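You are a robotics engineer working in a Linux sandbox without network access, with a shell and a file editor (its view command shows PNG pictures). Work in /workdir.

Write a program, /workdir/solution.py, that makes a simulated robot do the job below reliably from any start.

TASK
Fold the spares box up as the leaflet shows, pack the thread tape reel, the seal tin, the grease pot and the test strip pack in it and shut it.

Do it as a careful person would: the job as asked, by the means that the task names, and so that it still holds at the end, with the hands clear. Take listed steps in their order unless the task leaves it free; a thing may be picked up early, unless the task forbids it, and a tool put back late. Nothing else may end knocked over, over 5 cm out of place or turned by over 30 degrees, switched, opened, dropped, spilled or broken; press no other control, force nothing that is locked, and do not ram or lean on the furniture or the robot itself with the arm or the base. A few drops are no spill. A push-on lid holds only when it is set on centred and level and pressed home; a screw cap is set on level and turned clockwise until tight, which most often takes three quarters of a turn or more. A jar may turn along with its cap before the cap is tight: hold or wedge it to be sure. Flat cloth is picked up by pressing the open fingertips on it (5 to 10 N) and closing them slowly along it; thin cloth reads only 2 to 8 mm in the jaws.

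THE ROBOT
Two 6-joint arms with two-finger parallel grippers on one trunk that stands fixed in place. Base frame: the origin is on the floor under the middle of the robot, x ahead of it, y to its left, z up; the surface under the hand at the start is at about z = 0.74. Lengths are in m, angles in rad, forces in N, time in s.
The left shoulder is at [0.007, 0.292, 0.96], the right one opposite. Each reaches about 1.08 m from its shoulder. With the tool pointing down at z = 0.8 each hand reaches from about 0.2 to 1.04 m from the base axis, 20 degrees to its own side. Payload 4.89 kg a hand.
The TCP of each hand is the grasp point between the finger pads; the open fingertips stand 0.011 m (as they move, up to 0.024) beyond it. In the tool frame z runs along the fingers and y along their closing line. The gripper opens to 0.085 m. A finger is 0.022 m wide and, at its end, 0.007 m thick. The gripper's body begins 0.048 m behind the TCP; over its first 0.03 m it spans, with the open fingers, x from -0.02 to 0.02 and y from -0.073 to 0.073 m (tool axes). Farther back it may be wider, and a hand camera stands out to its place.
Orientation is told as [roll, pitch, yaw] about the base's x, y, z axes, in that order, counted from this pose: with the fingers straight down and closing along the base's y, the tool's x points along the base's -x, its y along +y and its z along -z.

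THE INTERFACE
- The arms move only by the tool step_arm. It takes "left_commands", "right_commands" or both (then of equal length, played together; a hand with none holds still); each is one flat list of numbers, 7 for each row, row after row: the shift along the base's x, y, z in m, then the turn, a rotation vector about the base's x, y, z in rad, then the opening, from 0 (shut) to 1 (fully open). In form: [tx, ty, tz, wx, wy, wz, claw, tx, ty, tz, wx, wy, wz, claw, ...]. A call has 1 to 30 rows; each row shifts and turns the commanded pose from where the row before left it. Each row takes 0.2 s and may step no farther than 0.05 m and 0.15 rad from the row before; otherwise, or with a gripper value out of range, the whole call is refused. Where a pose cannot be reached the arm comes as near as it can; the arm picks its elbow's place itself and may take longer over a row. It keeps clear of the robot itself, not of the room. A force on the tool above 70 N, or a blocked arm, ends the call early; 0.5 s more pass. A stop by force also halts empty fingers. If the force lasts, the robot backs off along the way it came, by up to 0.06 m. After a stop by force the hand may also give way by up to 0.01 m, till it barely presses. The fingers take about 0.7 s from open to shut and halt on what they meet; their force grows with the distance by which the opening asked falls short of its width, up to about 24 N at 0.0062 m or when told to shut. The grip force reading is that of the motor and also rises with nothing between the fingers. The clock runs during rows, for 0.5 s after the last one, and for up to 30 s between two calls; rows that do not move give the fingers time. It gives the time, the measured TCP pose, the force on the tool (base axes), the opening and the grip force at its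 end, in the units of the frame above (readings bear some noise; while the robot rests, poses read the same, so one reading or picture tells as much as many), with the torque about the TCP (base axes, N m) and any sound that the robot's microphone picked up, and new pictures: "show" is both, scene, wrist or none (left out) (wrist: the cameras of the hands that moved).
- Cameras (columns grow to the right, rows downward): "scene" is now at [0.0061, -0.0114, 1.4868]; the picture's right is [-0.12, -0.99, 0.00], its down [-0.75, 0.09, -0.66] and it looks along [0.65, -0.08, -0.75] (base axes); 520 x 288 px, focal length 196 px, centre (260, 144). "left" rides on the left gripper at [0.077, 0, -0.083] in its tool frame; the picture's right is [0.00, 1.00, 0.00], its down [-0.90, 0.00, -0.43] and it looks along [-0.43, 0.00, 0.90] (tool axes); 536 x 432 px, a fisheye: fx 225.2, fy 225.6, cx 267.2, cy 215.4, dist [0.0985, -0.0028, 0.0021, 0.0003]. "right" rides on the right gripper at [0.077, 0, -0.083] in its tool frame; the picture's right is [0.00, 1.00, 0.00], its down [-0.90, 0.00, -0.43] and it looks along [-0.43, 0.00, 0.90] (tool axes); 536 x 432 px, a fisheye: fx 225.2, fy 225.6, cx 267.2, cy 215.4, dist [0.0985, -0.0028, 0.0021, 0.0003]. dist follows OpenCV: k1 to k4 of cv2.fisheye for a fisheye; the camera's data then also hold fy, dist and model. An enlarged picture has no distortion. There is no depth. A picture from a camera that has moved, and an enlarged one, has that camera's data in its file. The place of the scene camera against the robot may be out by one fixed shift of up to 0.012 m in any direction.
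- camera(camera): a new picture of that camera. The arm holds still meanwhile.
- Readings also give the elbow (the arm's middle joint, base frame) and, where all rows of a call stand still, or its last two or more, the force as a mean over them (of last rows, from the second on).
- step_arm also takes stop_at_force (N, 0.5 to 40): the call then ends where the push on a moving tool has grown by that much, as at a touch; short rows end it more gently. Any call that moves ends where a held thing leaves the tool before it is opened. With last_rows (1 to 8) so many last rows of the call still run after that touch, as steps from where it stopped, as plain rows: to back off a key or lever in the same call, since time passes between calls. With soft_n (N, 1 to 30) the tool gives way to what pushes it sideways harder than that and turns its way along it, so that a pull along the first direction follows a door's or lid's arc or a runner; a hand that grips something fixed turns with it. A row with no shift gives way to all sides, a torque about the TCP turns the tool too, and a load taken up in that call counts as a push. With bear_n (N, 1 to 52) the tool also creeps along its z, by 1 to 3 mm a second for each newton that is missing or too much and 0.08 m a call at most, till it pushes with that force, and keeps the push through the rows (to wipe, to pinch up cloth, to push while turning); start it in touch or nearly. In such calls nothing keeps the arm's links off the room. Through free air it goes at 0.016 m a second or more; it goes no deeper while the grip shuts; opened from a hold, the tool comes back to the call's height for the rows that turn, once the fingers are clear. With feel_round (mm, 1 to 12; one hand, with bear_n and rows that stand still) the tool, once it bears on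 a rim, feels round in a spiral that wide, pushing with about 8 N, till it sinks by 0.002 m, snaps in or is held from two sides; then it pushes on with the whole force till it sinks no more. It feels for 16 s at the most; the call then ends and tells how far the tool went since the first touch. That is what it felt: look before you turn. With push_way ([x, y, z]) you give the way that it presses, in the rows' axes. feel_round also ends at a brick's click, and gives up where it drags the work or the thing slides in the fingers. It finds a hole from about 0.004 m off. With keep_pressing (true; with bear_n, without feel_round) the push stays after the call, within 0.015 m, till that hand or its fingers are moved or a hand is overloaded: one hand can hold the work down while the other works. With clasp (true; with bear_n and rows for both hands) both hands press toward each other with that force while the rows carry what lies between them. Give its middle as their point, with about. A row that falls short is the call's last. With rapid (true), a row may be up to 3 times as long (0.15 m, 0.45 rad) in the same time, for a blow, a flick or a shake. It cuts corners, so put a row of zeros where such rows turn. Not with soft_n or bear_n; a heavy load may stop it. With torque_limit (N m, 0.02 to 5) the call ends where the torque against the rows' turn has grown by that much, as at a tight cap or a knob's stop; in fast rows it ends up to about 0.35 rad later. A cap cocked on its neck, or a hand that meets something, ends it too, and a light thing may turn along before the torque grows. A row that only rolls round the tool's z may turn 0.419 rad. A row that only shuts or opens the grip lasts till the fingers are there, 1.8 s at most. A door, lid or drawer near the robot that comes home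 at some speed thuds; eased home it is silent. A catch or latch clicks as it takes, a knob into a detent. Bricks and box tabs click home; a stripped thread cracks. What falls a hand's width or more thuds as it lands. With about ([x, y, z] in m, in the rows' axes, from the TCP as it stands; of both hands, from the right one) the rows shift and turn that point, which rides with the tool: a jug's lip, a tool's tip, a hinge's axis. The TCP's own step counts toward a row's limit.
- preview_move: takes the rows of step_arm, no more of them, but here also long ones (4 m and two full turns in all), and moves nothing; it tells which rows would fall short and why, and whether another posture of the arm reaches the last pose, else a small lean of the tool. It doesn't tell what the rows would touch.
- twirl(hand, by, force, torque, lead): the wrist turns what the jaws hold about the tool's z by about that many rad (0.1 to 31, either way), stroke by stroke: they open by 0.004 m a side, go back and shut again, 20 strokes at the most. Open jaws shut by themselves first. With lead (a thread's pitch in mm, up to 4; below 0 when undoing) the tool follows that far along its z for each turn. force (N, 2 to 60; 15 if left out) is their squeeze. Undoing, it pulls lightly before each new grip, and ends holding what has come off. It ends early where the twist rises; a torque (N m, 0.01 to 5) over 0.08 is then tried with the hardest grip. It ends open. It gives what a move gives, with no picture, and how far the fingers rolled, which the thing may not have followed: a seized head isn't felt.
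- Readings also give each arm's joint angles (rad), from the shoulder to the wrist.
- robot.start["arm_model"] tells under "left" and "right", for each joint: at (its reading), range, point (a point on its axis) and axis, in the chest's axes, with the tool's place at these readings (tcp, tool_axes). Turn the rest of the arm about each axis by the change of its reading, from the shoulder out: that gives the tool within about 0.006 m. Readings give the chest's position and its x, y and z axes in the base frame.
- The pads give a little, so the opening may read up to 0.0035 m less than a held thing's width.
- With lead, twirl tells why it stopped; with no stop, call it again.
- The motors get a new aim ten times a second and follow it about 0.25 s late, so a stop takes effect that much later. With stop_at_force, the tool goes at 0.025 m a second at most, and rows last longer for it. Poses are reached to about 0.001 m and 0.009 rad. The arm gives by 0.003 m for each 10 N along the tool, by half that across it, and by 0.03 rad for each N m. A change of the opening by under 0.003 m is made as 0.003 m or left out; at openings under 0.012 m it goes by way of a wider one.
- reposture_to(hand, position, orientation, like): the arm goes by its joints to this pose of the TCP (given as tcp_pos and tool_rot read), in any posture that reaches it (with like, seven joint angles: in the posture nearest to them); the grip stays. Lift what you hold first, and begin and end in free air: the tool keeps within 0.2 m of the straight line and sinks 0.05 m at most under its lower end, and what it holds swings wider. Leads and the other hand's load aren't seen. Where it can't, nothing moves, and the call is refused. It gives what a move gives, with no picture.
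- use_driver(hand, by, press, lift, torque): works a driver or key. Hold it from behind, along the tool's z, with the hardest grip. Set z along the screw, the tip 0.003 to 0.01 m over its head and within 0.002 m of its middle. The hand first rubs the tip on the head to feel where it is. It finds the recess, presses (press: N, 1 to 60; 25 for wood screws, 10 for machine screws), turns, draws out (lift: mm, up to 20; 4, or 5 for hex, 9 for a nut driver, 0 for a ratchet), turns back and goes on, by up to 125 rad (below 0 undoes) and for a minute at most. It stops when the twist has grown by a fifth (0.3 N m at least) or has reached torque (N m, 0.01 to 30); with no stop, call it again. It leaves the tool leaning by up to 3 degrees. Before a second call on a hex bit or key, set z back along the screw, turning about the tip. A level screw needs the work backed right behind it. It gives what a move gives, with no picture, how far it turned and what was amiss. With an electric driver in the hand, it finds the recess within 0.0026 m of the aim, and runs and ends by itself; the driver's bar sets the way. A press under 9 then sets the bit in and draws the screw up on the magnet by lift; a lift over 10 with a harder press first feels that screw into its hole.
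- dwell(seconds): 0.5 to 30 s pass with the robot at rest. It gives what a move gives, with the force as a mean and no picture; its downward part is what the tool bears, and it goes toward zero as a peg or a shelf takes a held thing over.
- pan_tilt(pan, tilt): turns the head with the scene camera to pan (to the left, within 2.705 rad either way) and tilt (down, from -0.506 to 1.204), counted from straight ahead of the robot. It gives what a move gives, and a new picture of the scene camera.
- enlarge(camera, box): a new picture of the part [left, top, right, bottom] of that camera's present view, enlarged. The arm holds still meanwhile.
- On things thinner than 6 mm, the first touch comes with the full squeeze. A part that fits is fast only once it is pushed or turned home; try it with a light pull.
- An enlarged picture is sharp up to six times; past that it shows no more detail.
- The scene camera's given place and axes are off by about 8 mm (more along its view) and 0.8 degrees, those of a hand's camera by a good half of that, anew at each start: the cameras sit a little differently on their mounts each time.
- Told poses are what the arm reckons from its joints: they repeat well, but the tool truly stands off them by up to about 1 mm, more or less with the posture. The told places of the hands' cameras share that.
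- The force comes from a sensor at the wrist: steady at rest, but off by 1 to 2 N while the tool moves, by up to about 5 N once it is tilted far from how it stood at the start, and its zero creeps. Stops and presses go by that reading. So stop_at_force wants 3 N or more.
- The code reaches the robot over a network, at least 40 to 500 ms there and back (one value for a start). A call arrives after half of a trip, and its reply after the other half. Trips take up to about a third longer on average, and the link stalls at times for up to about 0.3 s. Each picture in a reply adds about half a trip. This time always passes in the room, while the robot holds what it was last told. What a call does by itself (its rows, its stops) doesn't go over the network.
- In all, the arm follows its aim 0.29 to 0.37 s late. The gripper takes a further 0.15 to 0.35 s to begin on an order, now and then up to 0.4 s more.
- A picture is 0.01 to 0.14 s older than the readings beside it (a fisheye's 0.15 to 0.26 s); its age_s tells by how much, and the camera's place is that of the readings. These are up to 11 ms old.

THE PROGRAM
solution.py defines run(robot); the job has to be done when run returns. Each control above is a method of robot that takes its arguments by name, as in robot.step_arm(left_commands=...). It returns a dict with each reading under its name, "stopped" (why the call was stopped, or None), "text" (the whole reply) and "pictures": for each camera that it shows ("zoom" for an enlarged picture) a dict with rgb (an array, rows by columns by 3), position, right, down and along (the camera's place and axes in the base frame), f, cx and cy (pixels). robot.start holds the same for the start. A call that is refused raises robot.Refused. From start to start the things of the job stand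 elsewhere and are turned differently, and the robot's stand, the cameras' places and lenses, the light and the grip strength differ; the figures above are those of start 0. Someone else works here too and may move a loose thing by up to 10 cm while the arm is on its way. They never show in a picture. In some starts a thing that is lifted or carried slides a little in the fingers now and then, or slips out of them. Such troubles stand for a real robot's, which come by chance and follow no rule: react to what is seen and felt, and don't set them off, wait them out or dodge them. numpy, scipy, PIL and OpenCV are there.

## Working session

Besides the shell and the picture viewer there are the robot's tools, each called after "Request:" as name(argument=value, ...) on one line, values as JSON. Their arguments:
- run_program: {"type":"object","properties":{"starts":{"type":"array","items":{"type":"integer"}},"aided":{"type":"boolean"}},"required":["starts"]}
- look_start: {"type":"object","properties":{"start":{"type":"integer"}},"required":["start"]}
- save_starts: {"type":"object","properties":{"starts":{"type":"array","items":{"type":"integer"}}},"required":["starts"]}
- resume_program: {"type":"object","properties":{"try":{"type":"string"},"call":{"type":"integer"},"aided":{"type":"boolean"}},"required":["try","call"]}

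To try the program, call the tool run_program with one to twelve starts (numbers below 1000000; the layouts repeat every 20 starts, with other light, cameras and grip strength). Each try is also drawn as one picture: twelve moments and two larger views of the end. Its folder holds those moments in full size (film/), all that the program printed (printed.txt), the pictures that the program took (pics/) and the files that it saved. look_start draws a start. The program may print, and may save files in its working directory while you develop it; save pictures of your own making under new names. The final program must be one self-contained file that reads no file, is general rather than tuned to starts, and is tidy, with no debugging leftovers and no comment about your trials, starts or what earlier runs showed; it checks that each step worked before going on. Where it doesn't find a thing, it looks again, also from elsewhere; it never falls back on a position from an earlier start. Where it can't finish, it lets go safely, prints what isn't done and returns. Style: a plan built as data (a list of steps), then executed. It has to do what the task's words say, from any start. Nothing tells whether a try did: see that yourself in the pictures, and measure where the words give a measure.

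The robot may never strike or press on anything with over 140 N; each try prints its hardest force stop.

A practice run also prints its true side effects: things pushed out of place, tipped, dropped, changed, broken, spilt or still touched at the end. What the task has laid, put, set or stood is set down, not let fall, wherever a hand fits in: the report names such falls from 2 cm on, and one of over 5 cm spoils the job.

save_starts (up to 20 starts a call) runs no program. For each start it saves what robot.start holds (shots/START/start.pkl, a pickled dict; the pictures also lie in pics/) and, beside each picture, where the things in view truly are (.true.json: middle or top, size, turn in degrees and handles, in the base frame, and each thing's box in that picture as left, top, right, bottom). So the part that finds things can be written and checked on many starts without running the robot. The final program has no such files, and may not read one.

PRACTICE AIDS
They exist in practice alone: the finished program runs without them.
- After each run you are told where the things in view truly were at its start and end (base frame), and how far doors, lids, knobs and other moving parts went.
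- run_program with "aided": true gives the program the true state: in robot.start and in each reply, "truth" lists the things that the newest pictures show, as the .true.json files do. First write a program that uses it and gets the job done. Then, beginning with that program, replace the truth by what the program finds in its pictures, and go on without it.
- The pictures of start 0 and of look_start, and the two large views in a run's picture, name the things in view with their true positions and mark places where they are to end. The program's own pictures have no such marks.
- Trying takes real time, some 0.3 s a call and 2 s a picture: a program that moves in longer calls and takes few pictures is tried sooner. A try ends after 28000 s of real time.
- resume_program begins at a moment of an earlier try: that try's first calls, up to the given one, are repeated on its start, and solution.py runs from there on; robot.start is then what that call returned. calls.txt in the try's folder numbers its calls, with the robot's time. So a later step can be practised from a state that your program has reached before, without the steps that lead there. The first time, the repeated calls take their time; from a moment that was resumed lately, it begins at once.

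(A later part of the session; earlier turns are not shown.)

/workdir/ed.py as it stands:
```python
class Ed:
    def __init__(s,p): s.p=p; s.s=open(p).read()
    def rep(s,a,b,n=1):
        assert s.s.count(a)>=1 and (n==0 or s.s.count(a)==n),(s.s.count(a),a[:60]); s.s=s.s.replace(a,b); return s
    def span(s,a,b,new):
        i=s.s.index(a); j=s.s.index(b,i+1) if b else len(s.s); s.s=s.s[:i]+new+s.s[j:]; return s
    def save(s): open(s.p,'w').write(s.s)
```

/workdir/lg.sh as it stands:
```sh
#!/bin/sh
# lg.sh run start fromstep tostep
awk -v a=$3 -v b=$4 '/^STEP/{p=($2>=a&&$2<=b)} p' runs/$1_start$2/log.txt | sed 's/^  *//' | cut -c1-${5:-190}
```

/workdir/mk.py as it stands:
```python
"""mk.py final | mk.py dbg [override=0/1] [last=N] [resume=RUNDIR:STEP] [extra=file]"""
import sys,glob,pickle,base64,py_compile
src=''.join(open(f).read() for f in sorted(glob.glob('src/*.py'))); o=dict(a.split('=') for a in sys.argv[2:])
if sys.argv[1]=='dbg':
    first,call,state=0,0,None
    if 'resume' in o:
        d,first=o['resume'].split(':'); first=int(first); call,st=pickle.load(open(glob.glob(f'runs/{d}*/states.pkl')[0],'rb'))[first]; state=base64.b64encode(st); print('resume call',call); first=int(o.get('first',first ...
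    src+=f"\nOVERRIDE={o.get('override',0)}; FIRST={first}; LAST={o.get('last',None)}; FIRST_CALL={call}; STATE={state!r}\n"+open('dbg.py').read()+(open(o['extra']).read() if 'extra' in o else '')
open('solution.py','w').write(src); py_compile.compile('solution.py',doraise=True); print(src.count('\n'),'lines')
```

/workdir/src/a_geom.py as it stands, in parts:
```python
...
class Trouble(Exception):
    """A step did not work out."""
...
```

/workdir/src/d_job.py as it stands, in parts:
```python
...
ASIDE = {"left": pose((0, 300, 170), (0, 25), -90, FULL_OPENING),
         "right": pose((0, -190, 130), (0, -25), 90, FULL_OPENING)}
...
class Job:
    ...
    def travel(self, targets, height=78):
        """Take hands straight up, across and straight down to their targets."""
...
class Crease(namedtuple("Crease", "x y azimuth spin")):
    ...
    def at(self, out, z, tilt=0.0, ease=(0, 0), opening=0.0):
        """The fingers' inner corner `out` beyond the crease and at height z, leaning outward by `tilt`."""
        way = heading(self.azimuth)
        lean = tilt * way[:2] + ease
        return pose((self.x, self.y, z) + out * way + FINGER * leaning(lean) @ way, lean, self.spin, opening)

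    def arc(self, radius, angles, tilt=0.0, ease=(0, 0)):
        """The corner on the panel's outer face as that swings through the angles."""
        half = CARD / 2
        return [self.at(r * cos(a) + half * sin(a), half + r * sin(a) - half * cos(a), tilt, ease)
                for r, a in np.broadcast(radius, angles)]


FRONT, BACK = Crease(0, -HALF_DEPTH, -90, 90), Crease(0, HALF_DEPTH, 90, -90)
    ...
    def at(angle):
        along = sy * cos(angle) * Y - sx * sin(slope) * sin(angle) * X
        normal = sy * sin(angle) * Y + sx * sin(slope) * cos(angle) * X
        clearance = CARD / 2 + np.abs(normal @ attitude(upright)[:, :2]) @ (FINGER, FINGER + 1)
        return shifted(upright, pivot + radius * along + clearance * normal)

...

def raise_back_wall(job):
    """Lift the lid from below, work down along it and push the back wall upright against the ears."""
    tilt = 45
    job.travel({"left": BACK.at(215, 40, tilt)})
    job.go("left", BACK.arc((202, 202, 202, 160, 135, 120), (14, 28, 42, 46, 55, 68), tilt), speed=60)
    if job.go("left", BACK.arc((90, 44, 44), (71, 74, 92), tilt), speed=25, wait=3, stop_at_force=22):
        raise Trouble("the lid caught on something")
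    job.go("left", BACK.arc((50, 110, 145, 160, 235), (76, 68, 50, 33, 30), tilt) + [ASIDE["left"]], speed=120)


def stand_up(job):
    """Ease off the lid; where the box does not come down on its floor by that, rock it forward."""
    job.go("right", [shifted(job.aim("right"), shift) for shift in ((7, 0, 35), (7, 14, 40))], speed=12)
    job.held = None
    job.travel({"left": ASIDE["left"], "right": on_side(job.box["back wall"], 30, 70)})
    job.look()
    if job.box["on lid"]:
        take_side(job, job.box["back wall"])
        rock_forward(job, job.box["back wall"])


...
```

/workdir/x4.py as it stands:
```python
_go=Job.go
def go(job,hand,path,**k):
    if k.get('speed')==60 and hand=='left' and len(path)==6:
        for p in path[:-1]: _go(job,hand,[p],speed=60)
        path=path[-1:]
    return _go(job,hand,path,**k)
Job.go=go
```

Request:
resume_program(try="060_start405", call=185, aided=true)

```text
start 405: the program ran to its end; ended at 476 s after 142 calls; force stops 0; side effects: none; picture: runs/062_start405/film.png
truly, at the start (base frame, m): spares box middle [0.708, -0.026, 0.741], turned -81.0 degrees; thread tape reel middle [0.746, -0.47, 0.752], turned 5.0 degrees; spares box inside top [0.709, -0.026, 0.743], turned -81.0 degrees; seal tin middle [0.841, -0.462, 0.753], turned 5.0 degrees; grease pot middle [0.737, -0.371, 0.753], turned 5.0 degrees; test strip pack middle [0.831, -0.357, 0.752], turned 5.0 degrees; spares box left front ear middle [0.595, 0.062, 0.741], turned to -0.0 degrees (shut 90.0, open 0.0); spares box left side middle [0.691, 0.077, 0.741], turned to -0.0 degrees (shut 90.0, open 0.0); spares box front wall middle [0.614, -0.042, 0.741], turned to -0.0 degrees (shut 90.0, open 0.0); spares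 box wall top middle [0.587, -0.046, 0.741], turned to -0.0 degrees (shut 90.0, open 0.0); spares box inner wall middle [0.561, -0.05, 0.741], turned to 0.0 degrees (shut 90.0, open 0.0); spares box left back ear middle [0.784, 0.092, 0.741], turned to 0.0 degrees (shut 90.0, open 0.0); spares box back wall middle [0.802, -0.011, 0.741], turned to -0.0 degrees (shut 90.0, open 0.0); spares box right front ear middle [0.628, -0.146, 0.741], turned to -0.0 degrees (shut 90.0, open 0.0); spares box right side middle [0.724, -0.13, 0.741], turned to -0.0 degrees (shut 90.0, open 0.0); spares box right back ear middle [0.818, -0.115, 0.741], turned to 0.0 degrees (shut 90.0, open 0.0)
truly, at the end (base frame, m): spares box middle [0.685, -0.013, 0.741], turned 2.0 degrees; thread tape reel middle [0.746, -0.47, 0.752], turned 5.0 degrees; spares box inside top [0.685, -0.011, 0.743], turned 2.0 degrees; seal tin middle [0.841, -0.462, 0.753], turned 5.0 degrees; grease pot middle [0.737, -0.371, 0.753], turned 5.0 degrees; test strip pack middle [0.831, -0.357, 0.752], turned 5.0 degrees; spares box wall top middle [0.687, -0.081, 0.788], turned to 93.2 degrees (shut 90.0, open 0.0); spares box front wall middle [0.687, -0.085, 0.765], turned to 89.4 degrees (shut 90.0, open 0.0); spares box lid flap middle [0.68, 0.122, 0.904], turned to -20.0 degrees (shut 90.0, open 0.0); spares box inner wall middle [0.687, -0.077, 0.765], turned to 85.9 degrees (shut 90.0, open 0.0); spares box lid middle [0.681, 0.109, 0.821], turned to 69.9 degrees (shut 90.0, open 0.0); spares box left lid wing middle [0.586, 0.106, 0.824], turned to 0.3 degrees (shut 90.0, open 0.0); spares box right lid wing middle [0.775, 0.112, 0.824], turned to 0.2 degrees (shut 90.0, open 0.0); spares box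 right side middle [0.766, -0.01, 0.765], turned to 89.7 degrees (shut 90.0, open 0.0); spares box left side middle [0.603, -0.015, 0.765], turned to 89.9 degrees (shut 90.0, open 0.0); goods tray middle [0.79, -0.396, 0.745], turned 5.0 degrees
truly, parts that move: spares box left front ear turns from 90 (shut) to 0 (open) degrees: -0 at the start, -24.8 to 143.5 on the way, 89.6 at the end; spares box left side turns from 90 (shut) to 0 (open) degrees: -0 at the start, -0 to 145 on the way, 89.9 at the end; spares box front wall turns from 90 (shut) to 0 (open) degrees: -0 at the start, -0.1 to 90.6 on the way, 89.4 at the end; spares box wall top turns from 90 (shut) to 0 (open) degrees: -0 at the start, -0.3 to 95 on the way, 93.2 at the end; spares box inner wall turns from 90 (shut) to 0 (open) degrees: 0 at the start, 0 to 125.2 on the way, 85.9 at the end; spares box left back ear turns from 90 (shut) to 0 (open) degrees: 0 at the start, -24.7 to 164.1 on the way, 93.1 at the end; spares box back wall turns from 90 (shut) to 0 (open) degrees: -0 at the start, -0.8 to 55.6 on the way, 15.7 at the end; spares box right front ear turns from 90 (shut) to 0 (open) degrees: -0 at the start, -23 to 137.6 on the way, 89.6 at the end
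raise the back wall: the lid caught on something
raise the back wall: the lid caught on something
raise the back wall: the lid caught on something
raise the back wall: the lid caught on something
FAILED raise the back wall
```

```bash
cd /workdir && ./lg.sh 062 405 13 14 | head -52
```

```text
STEP 13 fold the back wall at its crease #186 t0
#187 box-0,2 BW=-0 LID=0 FL=0
look[0.64, 0.67] #190 at 683 -9 2 tilt 0/False err -0.3 -1.7 0.2 LS~90 RS~90 LFE~85 RFE~83 LBE=94(90) RBE=91 FW=89 WT=93(89) IW=86
#191 box0,2 BW=-0 LID=0 FL=0
#192 L[-1.5,139.8,8.4] F[-4,-2,41] o0.0 box0,2 BW=-0 LID=0 FL=0
#193 L[-1.5,139.9,8.4] F[-3,-4,46] o0.0 box0,2 BW=-0 LID=0 FL=0
look[0.6, 0.64] #196 at 683 -9 2 tilt 0/False err -0.7 -1.5 -0.0 IW~89
#197 box1,1 BW=-0 LID=0
#198 box1,1 BW=-0 LID=0
#199 R[-80.1,-2.8,29.1] F[9,1,0] o2.8 box1,1 BW=-1 LID=1
#201 R[-80.0,54.2,80.6] F[4,-5,3] o2.8 box1,34 BW=56 LID=2
#202 R[-80.4,18.0,60.3] F[8,2,0] o3.2g16 box-0,10 BW=27 LID=0
#203 box-1,9 BW=27 FL=0
#204 R[-81.4,-2.9,29.0] F[1,1,3] o3.2g16 box-1,2 BW=24 LID=-0 FL=0
#205 box-1,2 BW=24 LID=-0 FL=0
#206 R[-82.3,-47.9,82.5] F[3,0,-1] o30.0g0 box-1,2 BW=24 LID=-0 FL=0
look[0.47, 0.63] #209 at 681 -9 2 tilt 0/False err -0.2 0.2 0.7 IW=86 BW=24
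STEP 14 raise the back wall #209 t316
#210 box0,-0 BW=24 LID=-0 FL=0
look[0.61, 0.64] #213 at 681 -9 2 tilt 0/False err -0.7 -0.1 0.6 WT=93(86)
#214 box1,0 BW=24 LID=-0 FL=0
#215 R[-2.4,5.7,8.6] F[0,-1,34] o0.0 box1,0 BW=24 LID=-0 FL=0
#216 R[-2.4,5.8,8.5] F[0,-1,44] o0.0 box1,0 BW=24 LID=-0 FL=0
look[0.55, 0.6] #219 at 681 -9 2 tilt 0/False err -0.0 -0.0 0.7 WT=93(85)
#220 box0,0 BW=24 LID=-0 FL=0
#221 box0,0 BW=24 LID=-0 FL=0
#222 box0,0 BW=29 LID=1 FL=0
#223 box0,1 BW=39 LID=4 FL=0
#224 L[-0.2,192.7,109.1] F[-3,6,10] o0.0 box0,0 BW=-0 LID=61 FL=-15
#225 box0,0 BW=24 LID=46 FL=-19
#226 box1,-0 BW=32 LID=55 FL=-19
| 227 stopped in row 20 (left hand): the force on the tool changed by as much as was asked; the commanded pose now lies on the row's line, as far along as the tool go
#227 L[0.5,94.6,34.9] F[-1,0,4] o0.0 box1,-1 BW=13 LID=122 FL=-20
#228 L[0.7,94.6,34.3] F[-1,2,4] o0.0 box1,-1 BW=12 LID=124 FL=-20
#229 box1,-1 LID=66 FL=-20
#230 box1,-1 BW=16 LID=66 FL=-20
#231 R[-1.8,4.7,8.9] F[1,-2,3] o0.0 box1,-1 BW=16 LID=66 FL=-20
#232 box1,-1 BW=15 LID=66 FL=-20
#233 box1,-1 LID=66 FL=-20
look[0.23, 0.29, 0.02, 0.03, 0.36, 0.24, 0.29] #237 at 682 -10 2 tilt 0/False err -1.1 -1.4 0.2 LBE~90 WT=93(85) BW~17 LID=66(-0) FL=-20(0)
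#238 box1,1 BW=15 LID=66
look[0.31, 0.32, 0.08, 0.06, 0.07] #242 at 682 -10 2 tilt 0/False err -0.4 0.6 0.8 LBE=93 WT=93(85) LID=66(-0) FL~0
#243 box0,-1 BW=15 LID=66
#244 R[-1.4,5.9,8.2] F[1,-2,35] o0.0 box0,-1 BW=15 LID=66 FL=-20
#245 R[-1.4,6.0,8.2] F[1,-2,46] o0.0 box0,-1 BW=15 LID=66 FL=-20
look[0.27, 0.28, 0.06, 0.05, 0.06] #249 at 682 -10 2 tilt 0/False err 0.3 1.2 1.2 WT=93(86) LID=66(0) FL=-20(0)
#250 box-0,-1 BW=15 LID=66
#251 box-0,-1 BW=15 LID=66
#252 box-0,-1 BW=15 LID=66 FL=-20
#253 box-0,-1 BW=15 LID=66 FL=-20
#254 box-0,-1 BW=15 LID=66 FL=-20
#255 box-0,-1 BW=15 LID=66 FL=-20
```

```bash
cd /workdir && cat > /tmp/e.py <<'EOF'
from ed import Ed
e=Ed('src/d_job.py')
e.span('def raise_back_wall(job):','def stand_up(job):','''def raise_back_wall(job):
    """Lift the lid from below, work down along it and push the back wall upright against the ears.

    The fingers slide only once the lid is steeper than they are, or its edge would hook on them.
    """
    tilt = 45
    job.travel({"left": BACK.at(215, 40, tilt)})
    job.go("left", BACK.arc((202, 202, 202, 200, 150, 135), (14, 28, 43, 58, 62, 74), tilt), speed=60)
    if job.go("left", BACK.arc((90, 44, 44), (78, 80, 92), tilt), speed=25, wait=3, stop_at_force=22):
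        raise Trouble("the lid caught on something")
    job.go("left", BACK.arc((50, 135, 150, 205, 205, 240), (80, 74, 62, 56, 35, 30), tilt) + [ASIDE["left"]], speed=120)


''').save()
EOF
PYTHONPATH=. python3 /tmp/e.py; python3 mk.py dbg resume=062_start405:14 last=20 extra=x4.py
```

```text
resume call 209
1343 lines
```

Request:
resume_program(try="062_start405", call=209, aided=true)

```text
start 405: the program ran to its end; ended at 479 s after 119 calls; force stops 0; side effects: none; picture: runs/063_start405/film.png
truly, at the start (base frame, m): spares box middle [0.708, -0.026, 0.741], turned -81.0 degrees; thread tape reel middle [0.746, -0.47, 0.752], turned 5.0 degrees; spares box inside top [0.709, -0.026, 0.743], turned -81.0 degrees; seal tin middle [0.841, -0.462, 0.753], turned 5.0 degrees; grease pot middle [0.737, -0.371, 0.753], turned 5.0 degrees; test strip pack middle [0.831, -0.357, 0.752], turned 5.0 degrees; spares box left front ear middle [0.595, 0.062, 0.741], turned to -0.0 degrees (shut 90.0, open 0.0); spares box left side middle [0.691, 0.077, 0.741], turned to -0.0 degrees (shut 90.0, open 0.0); spares box front wall middle [0.614, -0.042, 0.741], turned to -0.0 degrees (shut 90.0, open 0.0); spares box wall top middle [0.587, -0.046, 0.741], turned to -0.0 degrees (shut 90.0, open 0.0); spares box inner wall middle [0.561, -0.05, 0.741], turned to 0.0 degrees (shut 90.0, open 0.0); spares box left back ear middle [0.784, 0.092, 0.741], turned to 0.0 degrees (shut 90.0, open 0.0); spares box back wall middle [0.802, -0.011, 0.741], turned to -0.0 degrees (shut 90.0, open 0.0); spares box right front ear middle [0.628, -0.146, 0.741], turned to -0.0 degrees (shut 90.0, open 0.0); spares box right side middle [0.724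, -0.13, 0.741], turned to -0.0 degrees (shut 90.0, open 0.0); spares box right back ear middle [0.818, -0.115, 0.741], turned to 0.0 degrees (shut 90.0, open 0.0)
truly, at the end (base frame, m): spares box middle [0.685, -0.013, 0.741], turned 2.0 degrees; thread tape reel middle [0.746, -0.47, 0.752], turned 5.0 degrees; spares box inside top [0.685, -0.012, 0.743], turned 2.0 degrees; seal tin middle [0.841, -0.462, 0.753], turned 5.0 degrees; grease pot middle [0.737, -0.371, 0.753], turned 5.0 degrees; test strip pack middle [0.831, -0.357, 0.752], turned 5.0 degrees; spares box wall top middle [0.687, -0.082, 0.788], turned to 93.2 degrees (shut 90.0, open 0.0); spares box front wall middle [0.687, -0.085, 0.765], turned to 89.4 degrees (shut 90.0, open 0.0); spares box inner wall middle [0.687, -0.078, 0.765], turned to 85.9 degrees (shut 90.0, open 0.0); spares box lid flap middle [0.682, 0.107, 0.907], turned to -1.4 degrees (shut 90.0, open 0.0); spares box lid middle [0.682, 0.105, 0.822], turned to 72.0 degrees (shut 90.0, open 0.0); spares box left lid wing middle [0.587, 0.102, 0.825], turned to 0.3 degrees (shut 90.0, open 0.0); spares box right lid wing middle [0.777, 0.107, 0.825], turned to 0.2 degrees (shut 90.0, open 0.0); spares box right side middle [0.767, -0.011, 0.765], turned to 89.7 degrees (shut 90.0, open 0.0); spares box left side middle [0.604, -0.016, 0.765], turned to 89.9 degrees (shut 90.0, open 0.0); goods tray middle [0.79, -0.396, 0.745], turned 5.0 degrees
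truly, parts that move: spares box left front ear turns from 90 (shut) to 0 (open) degrees: -0 at the start, -0 to -0 on the way, -0 at the end; spares box left side turns from 90 (shut) to 0 (open) degrees: -0 at the start, -0 to 90 on the way, 89.9 at the end; spares box front wall turns from 90 (shut) to 0 (open) degrees: -0 at the start, -0 to 89.4 on the way, 89.4 at the end; spares box wall top turns from 90 (shut) to 0 (open) degrees: -0 at the start, -0 to 93.3 on the way, 93.2 at the end; spares box inner wall turns from 90 (shut) to 0 (open) degrees: 0 at the start, 0 to 85.9 on the way, 85.9 at the end; spares box left back ear turns from 90 (shut) to 0 (open) degrees: 0 at the start, 0 to 94 on the way, 93.1 at the end; spares box back wall turns from 90 (shut) to 0 (open) degrees: -0 at the start, -0.8 to 55.6 on the way, 16.8 at the end; spares box right front ear turns from 90 (shut) to 0 (open) degrees: -0 at the start, -0 to -0 on the way, -0 at the end
raise the back wall: the lid caught on something
raise the back wall: the lid caught on something
raise the back wall: the lid caught on something
raise the back wall: the lid caught on something
FAILED raise the back wall
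```

```bash
cd /workdir && ./lg.sh 063 405 14 14 | sed -n 8,22p; for s in 409; do ./lg.sh 059 $s 14 14 | tail -6; done; ./lg.sh 060 417 14 14 | tail -5; ./lg.sh 054 305 16 16 | tail -12
```

```text
#221 L[-0.7,293.7,31.1] F[-3,-1,1] o0.0 box-0,0 BW=24 LID=-0 FL=0
#222 box-0,0 BW=24 LID=-0 FL=0
#223 box-0,0 BW=29 LID=1 FL=0
#224 box-0,0 BW=40 LID=4 FL=0
#225 box-0,0 BW=52 LID=8 FL=0
#226 L[-0.4,150.2,125.7] F[-3,1,5] o0.0 box-0,0 BW=1 LID=79 FL=0
#227 box-0,0 BW=30 LID=62 FL=0
| 228 stopped in row 23 (left hand): the force on the tool changed by as much as was asked; the commanded pose now lies on the row's line, as far along as the tool go
#228 L[0.4,92.1,36.1] F[-2,0,4] o0.0 box1,-2 BW=8 LID=126 FL=-3
#229 L[0.5,92.3,36.0] F[-2,0,4] o0.0 box1,-2 BW=8 LID=126 FL=-2
#230 box1,-1 BW=17 LID=68 FL=-1
#231 box1,-1 BW=17 LID=68 FL=-1
#232 R[-0.9,5.2,8.9] F[1,-1,3] o0.0 box1,-1 BW=17 LID=68 FL=-1
#233 box1,-1 BW=16 LID=68 FL=-1
#234 box1,-1 BW=16 LID=68 FL=-1
look[0.54, 0.56] #207 at 618 1 1 tilt 0/0 err 0.1 -0.9 0.1
#208 box-0,1 BW=0 LID=-0 FL=21
#209 box-0,1 BW=67 LID=16 FL=23
#211 L[-0.2,81.3,41.9] F[-1,3,7] o0.0 box-0,1 BW=91 LID=5 FL=23
#212 box-0,1 BW=43 LID=5 FL=22
look[0.39, 0.42] #215 at 618 1 1 tilt 0/0 err 0.4 0.5 -0.0 BW=43 LID=5(0)
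#209 box-0,0 FL=21
#210 box-0,0 LID=25 FL=22
#212 L[0.9,81.8,42.1] F[0,1,8] o0.0 box-0,0 BW=89 LID=10
#213 box-0,0 BW=42
look[0.34, 0.33, 0.04, 0.11, 0.35, 0.34, 0.32] #217 at 689 28 5 tilt 0/False err 0.5 0.0 0.1 BW=42
STEP 16 pack the seal tin #264 t443
#276 R[148.5,-460.2,6.0] F[1,0,0] o46.0g19
#278 R[148.6,-460.1,34.3] F[1,0,-1] o46.0g19
look[0.51, 0.54] #281 at 674 -8 1 err -0.0 0.8 0.5 LFE~83 RFE~84 WT~88
#282 R[-35.5,-26.5,66.5] F[1,0,-1] o46.0g19
#284 R[-36.7,-26.2,30.3] F[1,0,-1] o46.0g18
| 285 stopped in row 6 (right hand): the force on the tool changed by as much as was asked; the commanded pose now lies on the row's line, as far along as the tool go
#285 R[-36.7,-25.9,6.0] F[1,0,0] o46.0g19
#286 R[-36.7,-25.9,6.1] F[1,0,0] o54.8g0
#287 R[-36.6,-26.1,75.0] F[1,0,0] o54.8g0
end[0.51, 0.54] #289 at 673 -8 1 err 1.0 0.8 0.5 LFE=90(83) RFE=90(84) WT=91
item [-38. -27.  12.] tilt 0 yaw 6.0 seen err [-1. -1.]
```

```bash
cd /workdir && cat > /tmp/e.py <<'EOF'
from ed import Ed
e=Ed('src/d_job.py')
e.span('def raise_back_wall(job):','def stand_up(job):','''def raise_back_wall(job):
    """Lift the lid from below, work down along it and push the back wall upright against the ears.

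    The fingertips stay between the lid's two creases, whose grooves would catch them.
    """
    tilt = 45
    job.travel({"left": BACK.at(215, 32, tilt)})
    job.go("left", BACK.arc((174, 169, 166, 164, 150, 135), (10, 21, 35, 52, 61, 72), tilt), speed=60)
    if job.go("left", BACK.arc((90, 58, 58), (78, 82, 93), tilt), speed=25, wait=3, stop_at_force=22):
        raise Trouble("the lid caught on something")
    job.go("left", BACK.arc((62, 135, 150, 164, 168, 235), (81, 72, 58, 45, 25, 22), tilt) + [ASIDE["left"]], speed=120)


''').save()
EOF
PYTHONPATH=. python3 /tmp/e.py; python3 mk.py dbg resume=062_start405:14 last=20 extra=x4.py
```

```text
resume call 209
1343 lines
```

Request:
resume_program(try="062_start405", call=209, aided=true)

```text
start 405: the program ran to its end; ended at 507 s after 123 calls; force stops 0; side effects: none; picture: runs/064_start405/film.png
truly, at the start (base frame, m): spares box middle [0.708, -0.026, 0.741], turned -81.0 degrees; thread tape reel middle [0.746, -0.47, 0.752], turned 5.0 degrees; spares box inside top [0.709, -0.026, 0.743], turned -81.0 degrees; seal tin middle [0.841, -0.462, 0.753], turned 5.0 degrees; grease pot middle [0.737, -0.371, 0.753], turned 5.0 degrees; test strip pack middle [0.831, -0.357, 0.752], turned 5.0 degrees; spares box left front ear middle [0.595, 0.062, 0.741], turned to -0.0 degrees (shut 90.0, open 0.0); spares box left side middle [0.691, 0.077, 0.741], turned to -0.0 degrees (shut 90.0, open 0.0); spares box front wall middle [0.614, -0.042, 0.741], turned to -0.0 degrees (shut 90.0, open 0.0); spares box wall top middle [0.587, -0.046, 0.741], turned to -0.0 degrees (shut 90.0, open 0.0); spares box inner wall middle [0.561, -0.05, 0.741], turned to 0.0 degrees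 (shut 90.0, open 0.0); spares box left back ear middle [0.784, 0.092, 0.741], turned to 0.0 degrees (shut 90.0, open 0.0); spares box back wall middle [0.802, -0.011, 0.741], turned to -0.0 degrees (shut 90.0, open 0.0); spares box right front ear middle [0.628, -0.146, 0.741], turned to -0.0 degrees (shut 90.0, open 0.0); spares box right side middle [0.724, -0.13, 0.741], turned to -0.0 degrees (shut 90.0, open 0.0); spares box right back ear middle [0.818, -0.115, 0.741], turned to 0.0 degrees (shut 90.0, open 0.0)
truly, at the end (base frame, m): spares box middle [0.676, -0.008, 0.741], turned 3.0 degrees; thread tape reel middle [0.746, -0.47, 0.752], turned 5.0 degrees; spares box inside top [0.676, -0.007, 0.743], turned 3.0 degrees; seal tin middle [0.645, -0.035, 0.752], turned 5.0 degrees; grease pot middle [0.737, -0.371, 0.753], turned 5.0 degrees; test strip pack middle [0.831, -0.357, 0.752], turned 5.0 degrees; spares box wall top middle [0.68, -0.077, 0.788], turned to 93.2 degrees (shut 90.0, open 0.0); spares box inner wall middle [0.68, -0.073, 0.765], turned to 85.9 degrees (shut 90.0, open 0.0); spares box left side middle [0.595, -0.013, 0.765], turned to 90.2 degrees (shut 90.0, open 0.0); spares box front wall middle [0.681, -0.08, 0.765], turned to 89.4 degrees (shut 90.0, open 0.0); spares box lid flap middle [0.664, 0.203, 0.868], turned to 65.7 degrees (shut 90.0, open 0.0); spares box left back ear middle [0.618, 0.055, 0.765], turned to 93.1 degrees (shut 90.0, open 0.0); spares box right side middle [0.758, -0.004, 0.765], turned to 89.7 degrees (shut 90.0, open 0.0); spares box back wall middle [0.671, 0.082, 0.756], turned to 36.8 degrees (shut 90.0, open 0.0); spares box right back ear middle [0.727, 0.063, 0.765], turned to 90.0 degrees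 (shut 90.0, open 0.0); spares box left lid wing middle [0.593, 0.142, 0.825], turned to 97.7 degrees (shut 90.0, open 0.0)
truly, parts that move: spares box left front ear turns from 90 (shut) to 0 (open) degrees: -0 at the start, -0 to -0 on the way, -0 at the end; spares box left side turns from 90 (shut) to 0 (open) degrees: -0 at the start, -0 to 90.2 on the way, 90.2 at the end; spares box front wall turns from 90 (shut) to 0 (open) degrees: -0 at the start, -0 to 89.4 on the way, 89.4 at the end; spares box wall top turns from 90 (shut) to 0 (open) degrees: -0 at the start, -0 to 93.3 on the way, 93.2 at the end; spares box inner wall turns from 90 (shut) to 0 (open) degrees: 0 at the start, 0 to 85.9 on the way, 85.9 at the end; spares box left back ear turns from 90 (shut) to 0 (open) degrees: 0 at the start, 0 to 93.1 on the way, 93.1 at the end; spares box back wall turns from 90 (shut) to 0 (open) degrees: -0 at the start, -0 to 90.7 on the way, 36.8 at the end; spares box right front ear turns from 90 (shut) to 0 (open) degrees: -0 at the start, -0 to -0 on the way, -0 at the end
done 507
```

```bash
cd /workdir && ./lg.sh 064 405 14 14 | tail -9; ./lg.sh 064 405 15 17 | grep -v "^#.* L\["; ./lg.sh 064 405 18 18
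```

```text
#222 box0,0 BW=24 LID=-0 FL=0
#223 L[-0.3,237.5,51.4] F[-3,-1,0] o0.0 box0,0 BW=28 LID=0 FL=0
#224 box0,0 BW=36 LID=3 FL=0
#225 box0,0 BW=48 LID=5 FL=0
#226 box0,0 BW=56 LID=8 FL=0
#227 box0,0 BW=67 LID=8 FL=0
#229 L[0.1,79.2,50.7] F[-3,5,3] o0.0 box0,0 BW=91 LID=5 FL=0
#230 box0,0 BW=42 LID=0 FL=0
look[0.48, 0.52] #233 at 681 -9 2 tilt 0/False err 0.7 0.1 0.7 WT=93(85) BW=42
STEP 15 fold the near wing #233 t350
look[0.54, 0.63] #237 at 679 -9 2 tilt 0/False err 0.3 -0.4 0.5 WT=93(83)
#239 R[-3.1,152.0,7.5] F[0,-6,30] o0.0
#240 R[-3.2,152.0,7.5] F[0,-5,42] o0.0
look[0.3, 0.52] #243 at 679 -8 2 tilt 37/True err -0.1 -1.2 0.3 WT=93(83) BW=37
look[0.42, 0.47] #255 at 678 -8 2 tilt 37/True err -0.2 -1.1 -0.1 WT=93(83) LW=22
look[0.46, 0.51] #261 at 679 -8 2 tilt 37/True err -0.4 -0.7 0.3 WT=93(83) LW=98
STEP 16 fold the far wing #261 t393
look[0.54, 0.58] #273 at 679 -7 3 tilt 37/True err -0.2 -1.6 -0.1 WT=93(83) RW=24
look[0.56, 0.56] #279 at 679 -7 3 tilt 37/True err -0.2 -1.6 -0.1 WT=93(83) RW=95
STEP 17 fold the flap #279 t423
look[0.43, 0.47] #291 at 679 -7 3 tilt 37/True err -0.2 -1.8 -0.1 WT=93(83) FL=25
look[0.41, 0.47] #297 at 679 -7 3 tilt 37/True err -0.0 -1.5 0.0 WT=93(84) FL=66
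STEP 18 stand the box on its floor again #297 t454
#298 box1,15 BW=37 LID=-0 FL=66
#299 box1,15 BW=37 LID=-0 FL=66
look[0.56, 0.58] #302 at 680 -7 3 tilt 37/True err -0.8 -1.5 0.1 WT=93(84)
#303 box1,15 BW=37 LID=-0 FL=66
#304 R[-82.7,30.2,68.0] F[1,-1,0] o3.2g16 box-2,16 BW=37 LID=-0 FL=66
#305 R[-81.6,-2.7,30.4] F[2,1,4] o3.2g16 box-1,1 BW=37 LID=-0 FL=66
#306 box-1,1 BW=37 LID=-0 FL=66
#307 box-1,1 BW=37 LID=-0 FL=66
look[0.4, 0.47] #310 at 678 -8 4 tilt 0/False err 0.2 2.4 0.4 WT=93(81)
```

```bash
cd /workdir; python3 mk.py dbg
```

```text
1336 lines
```

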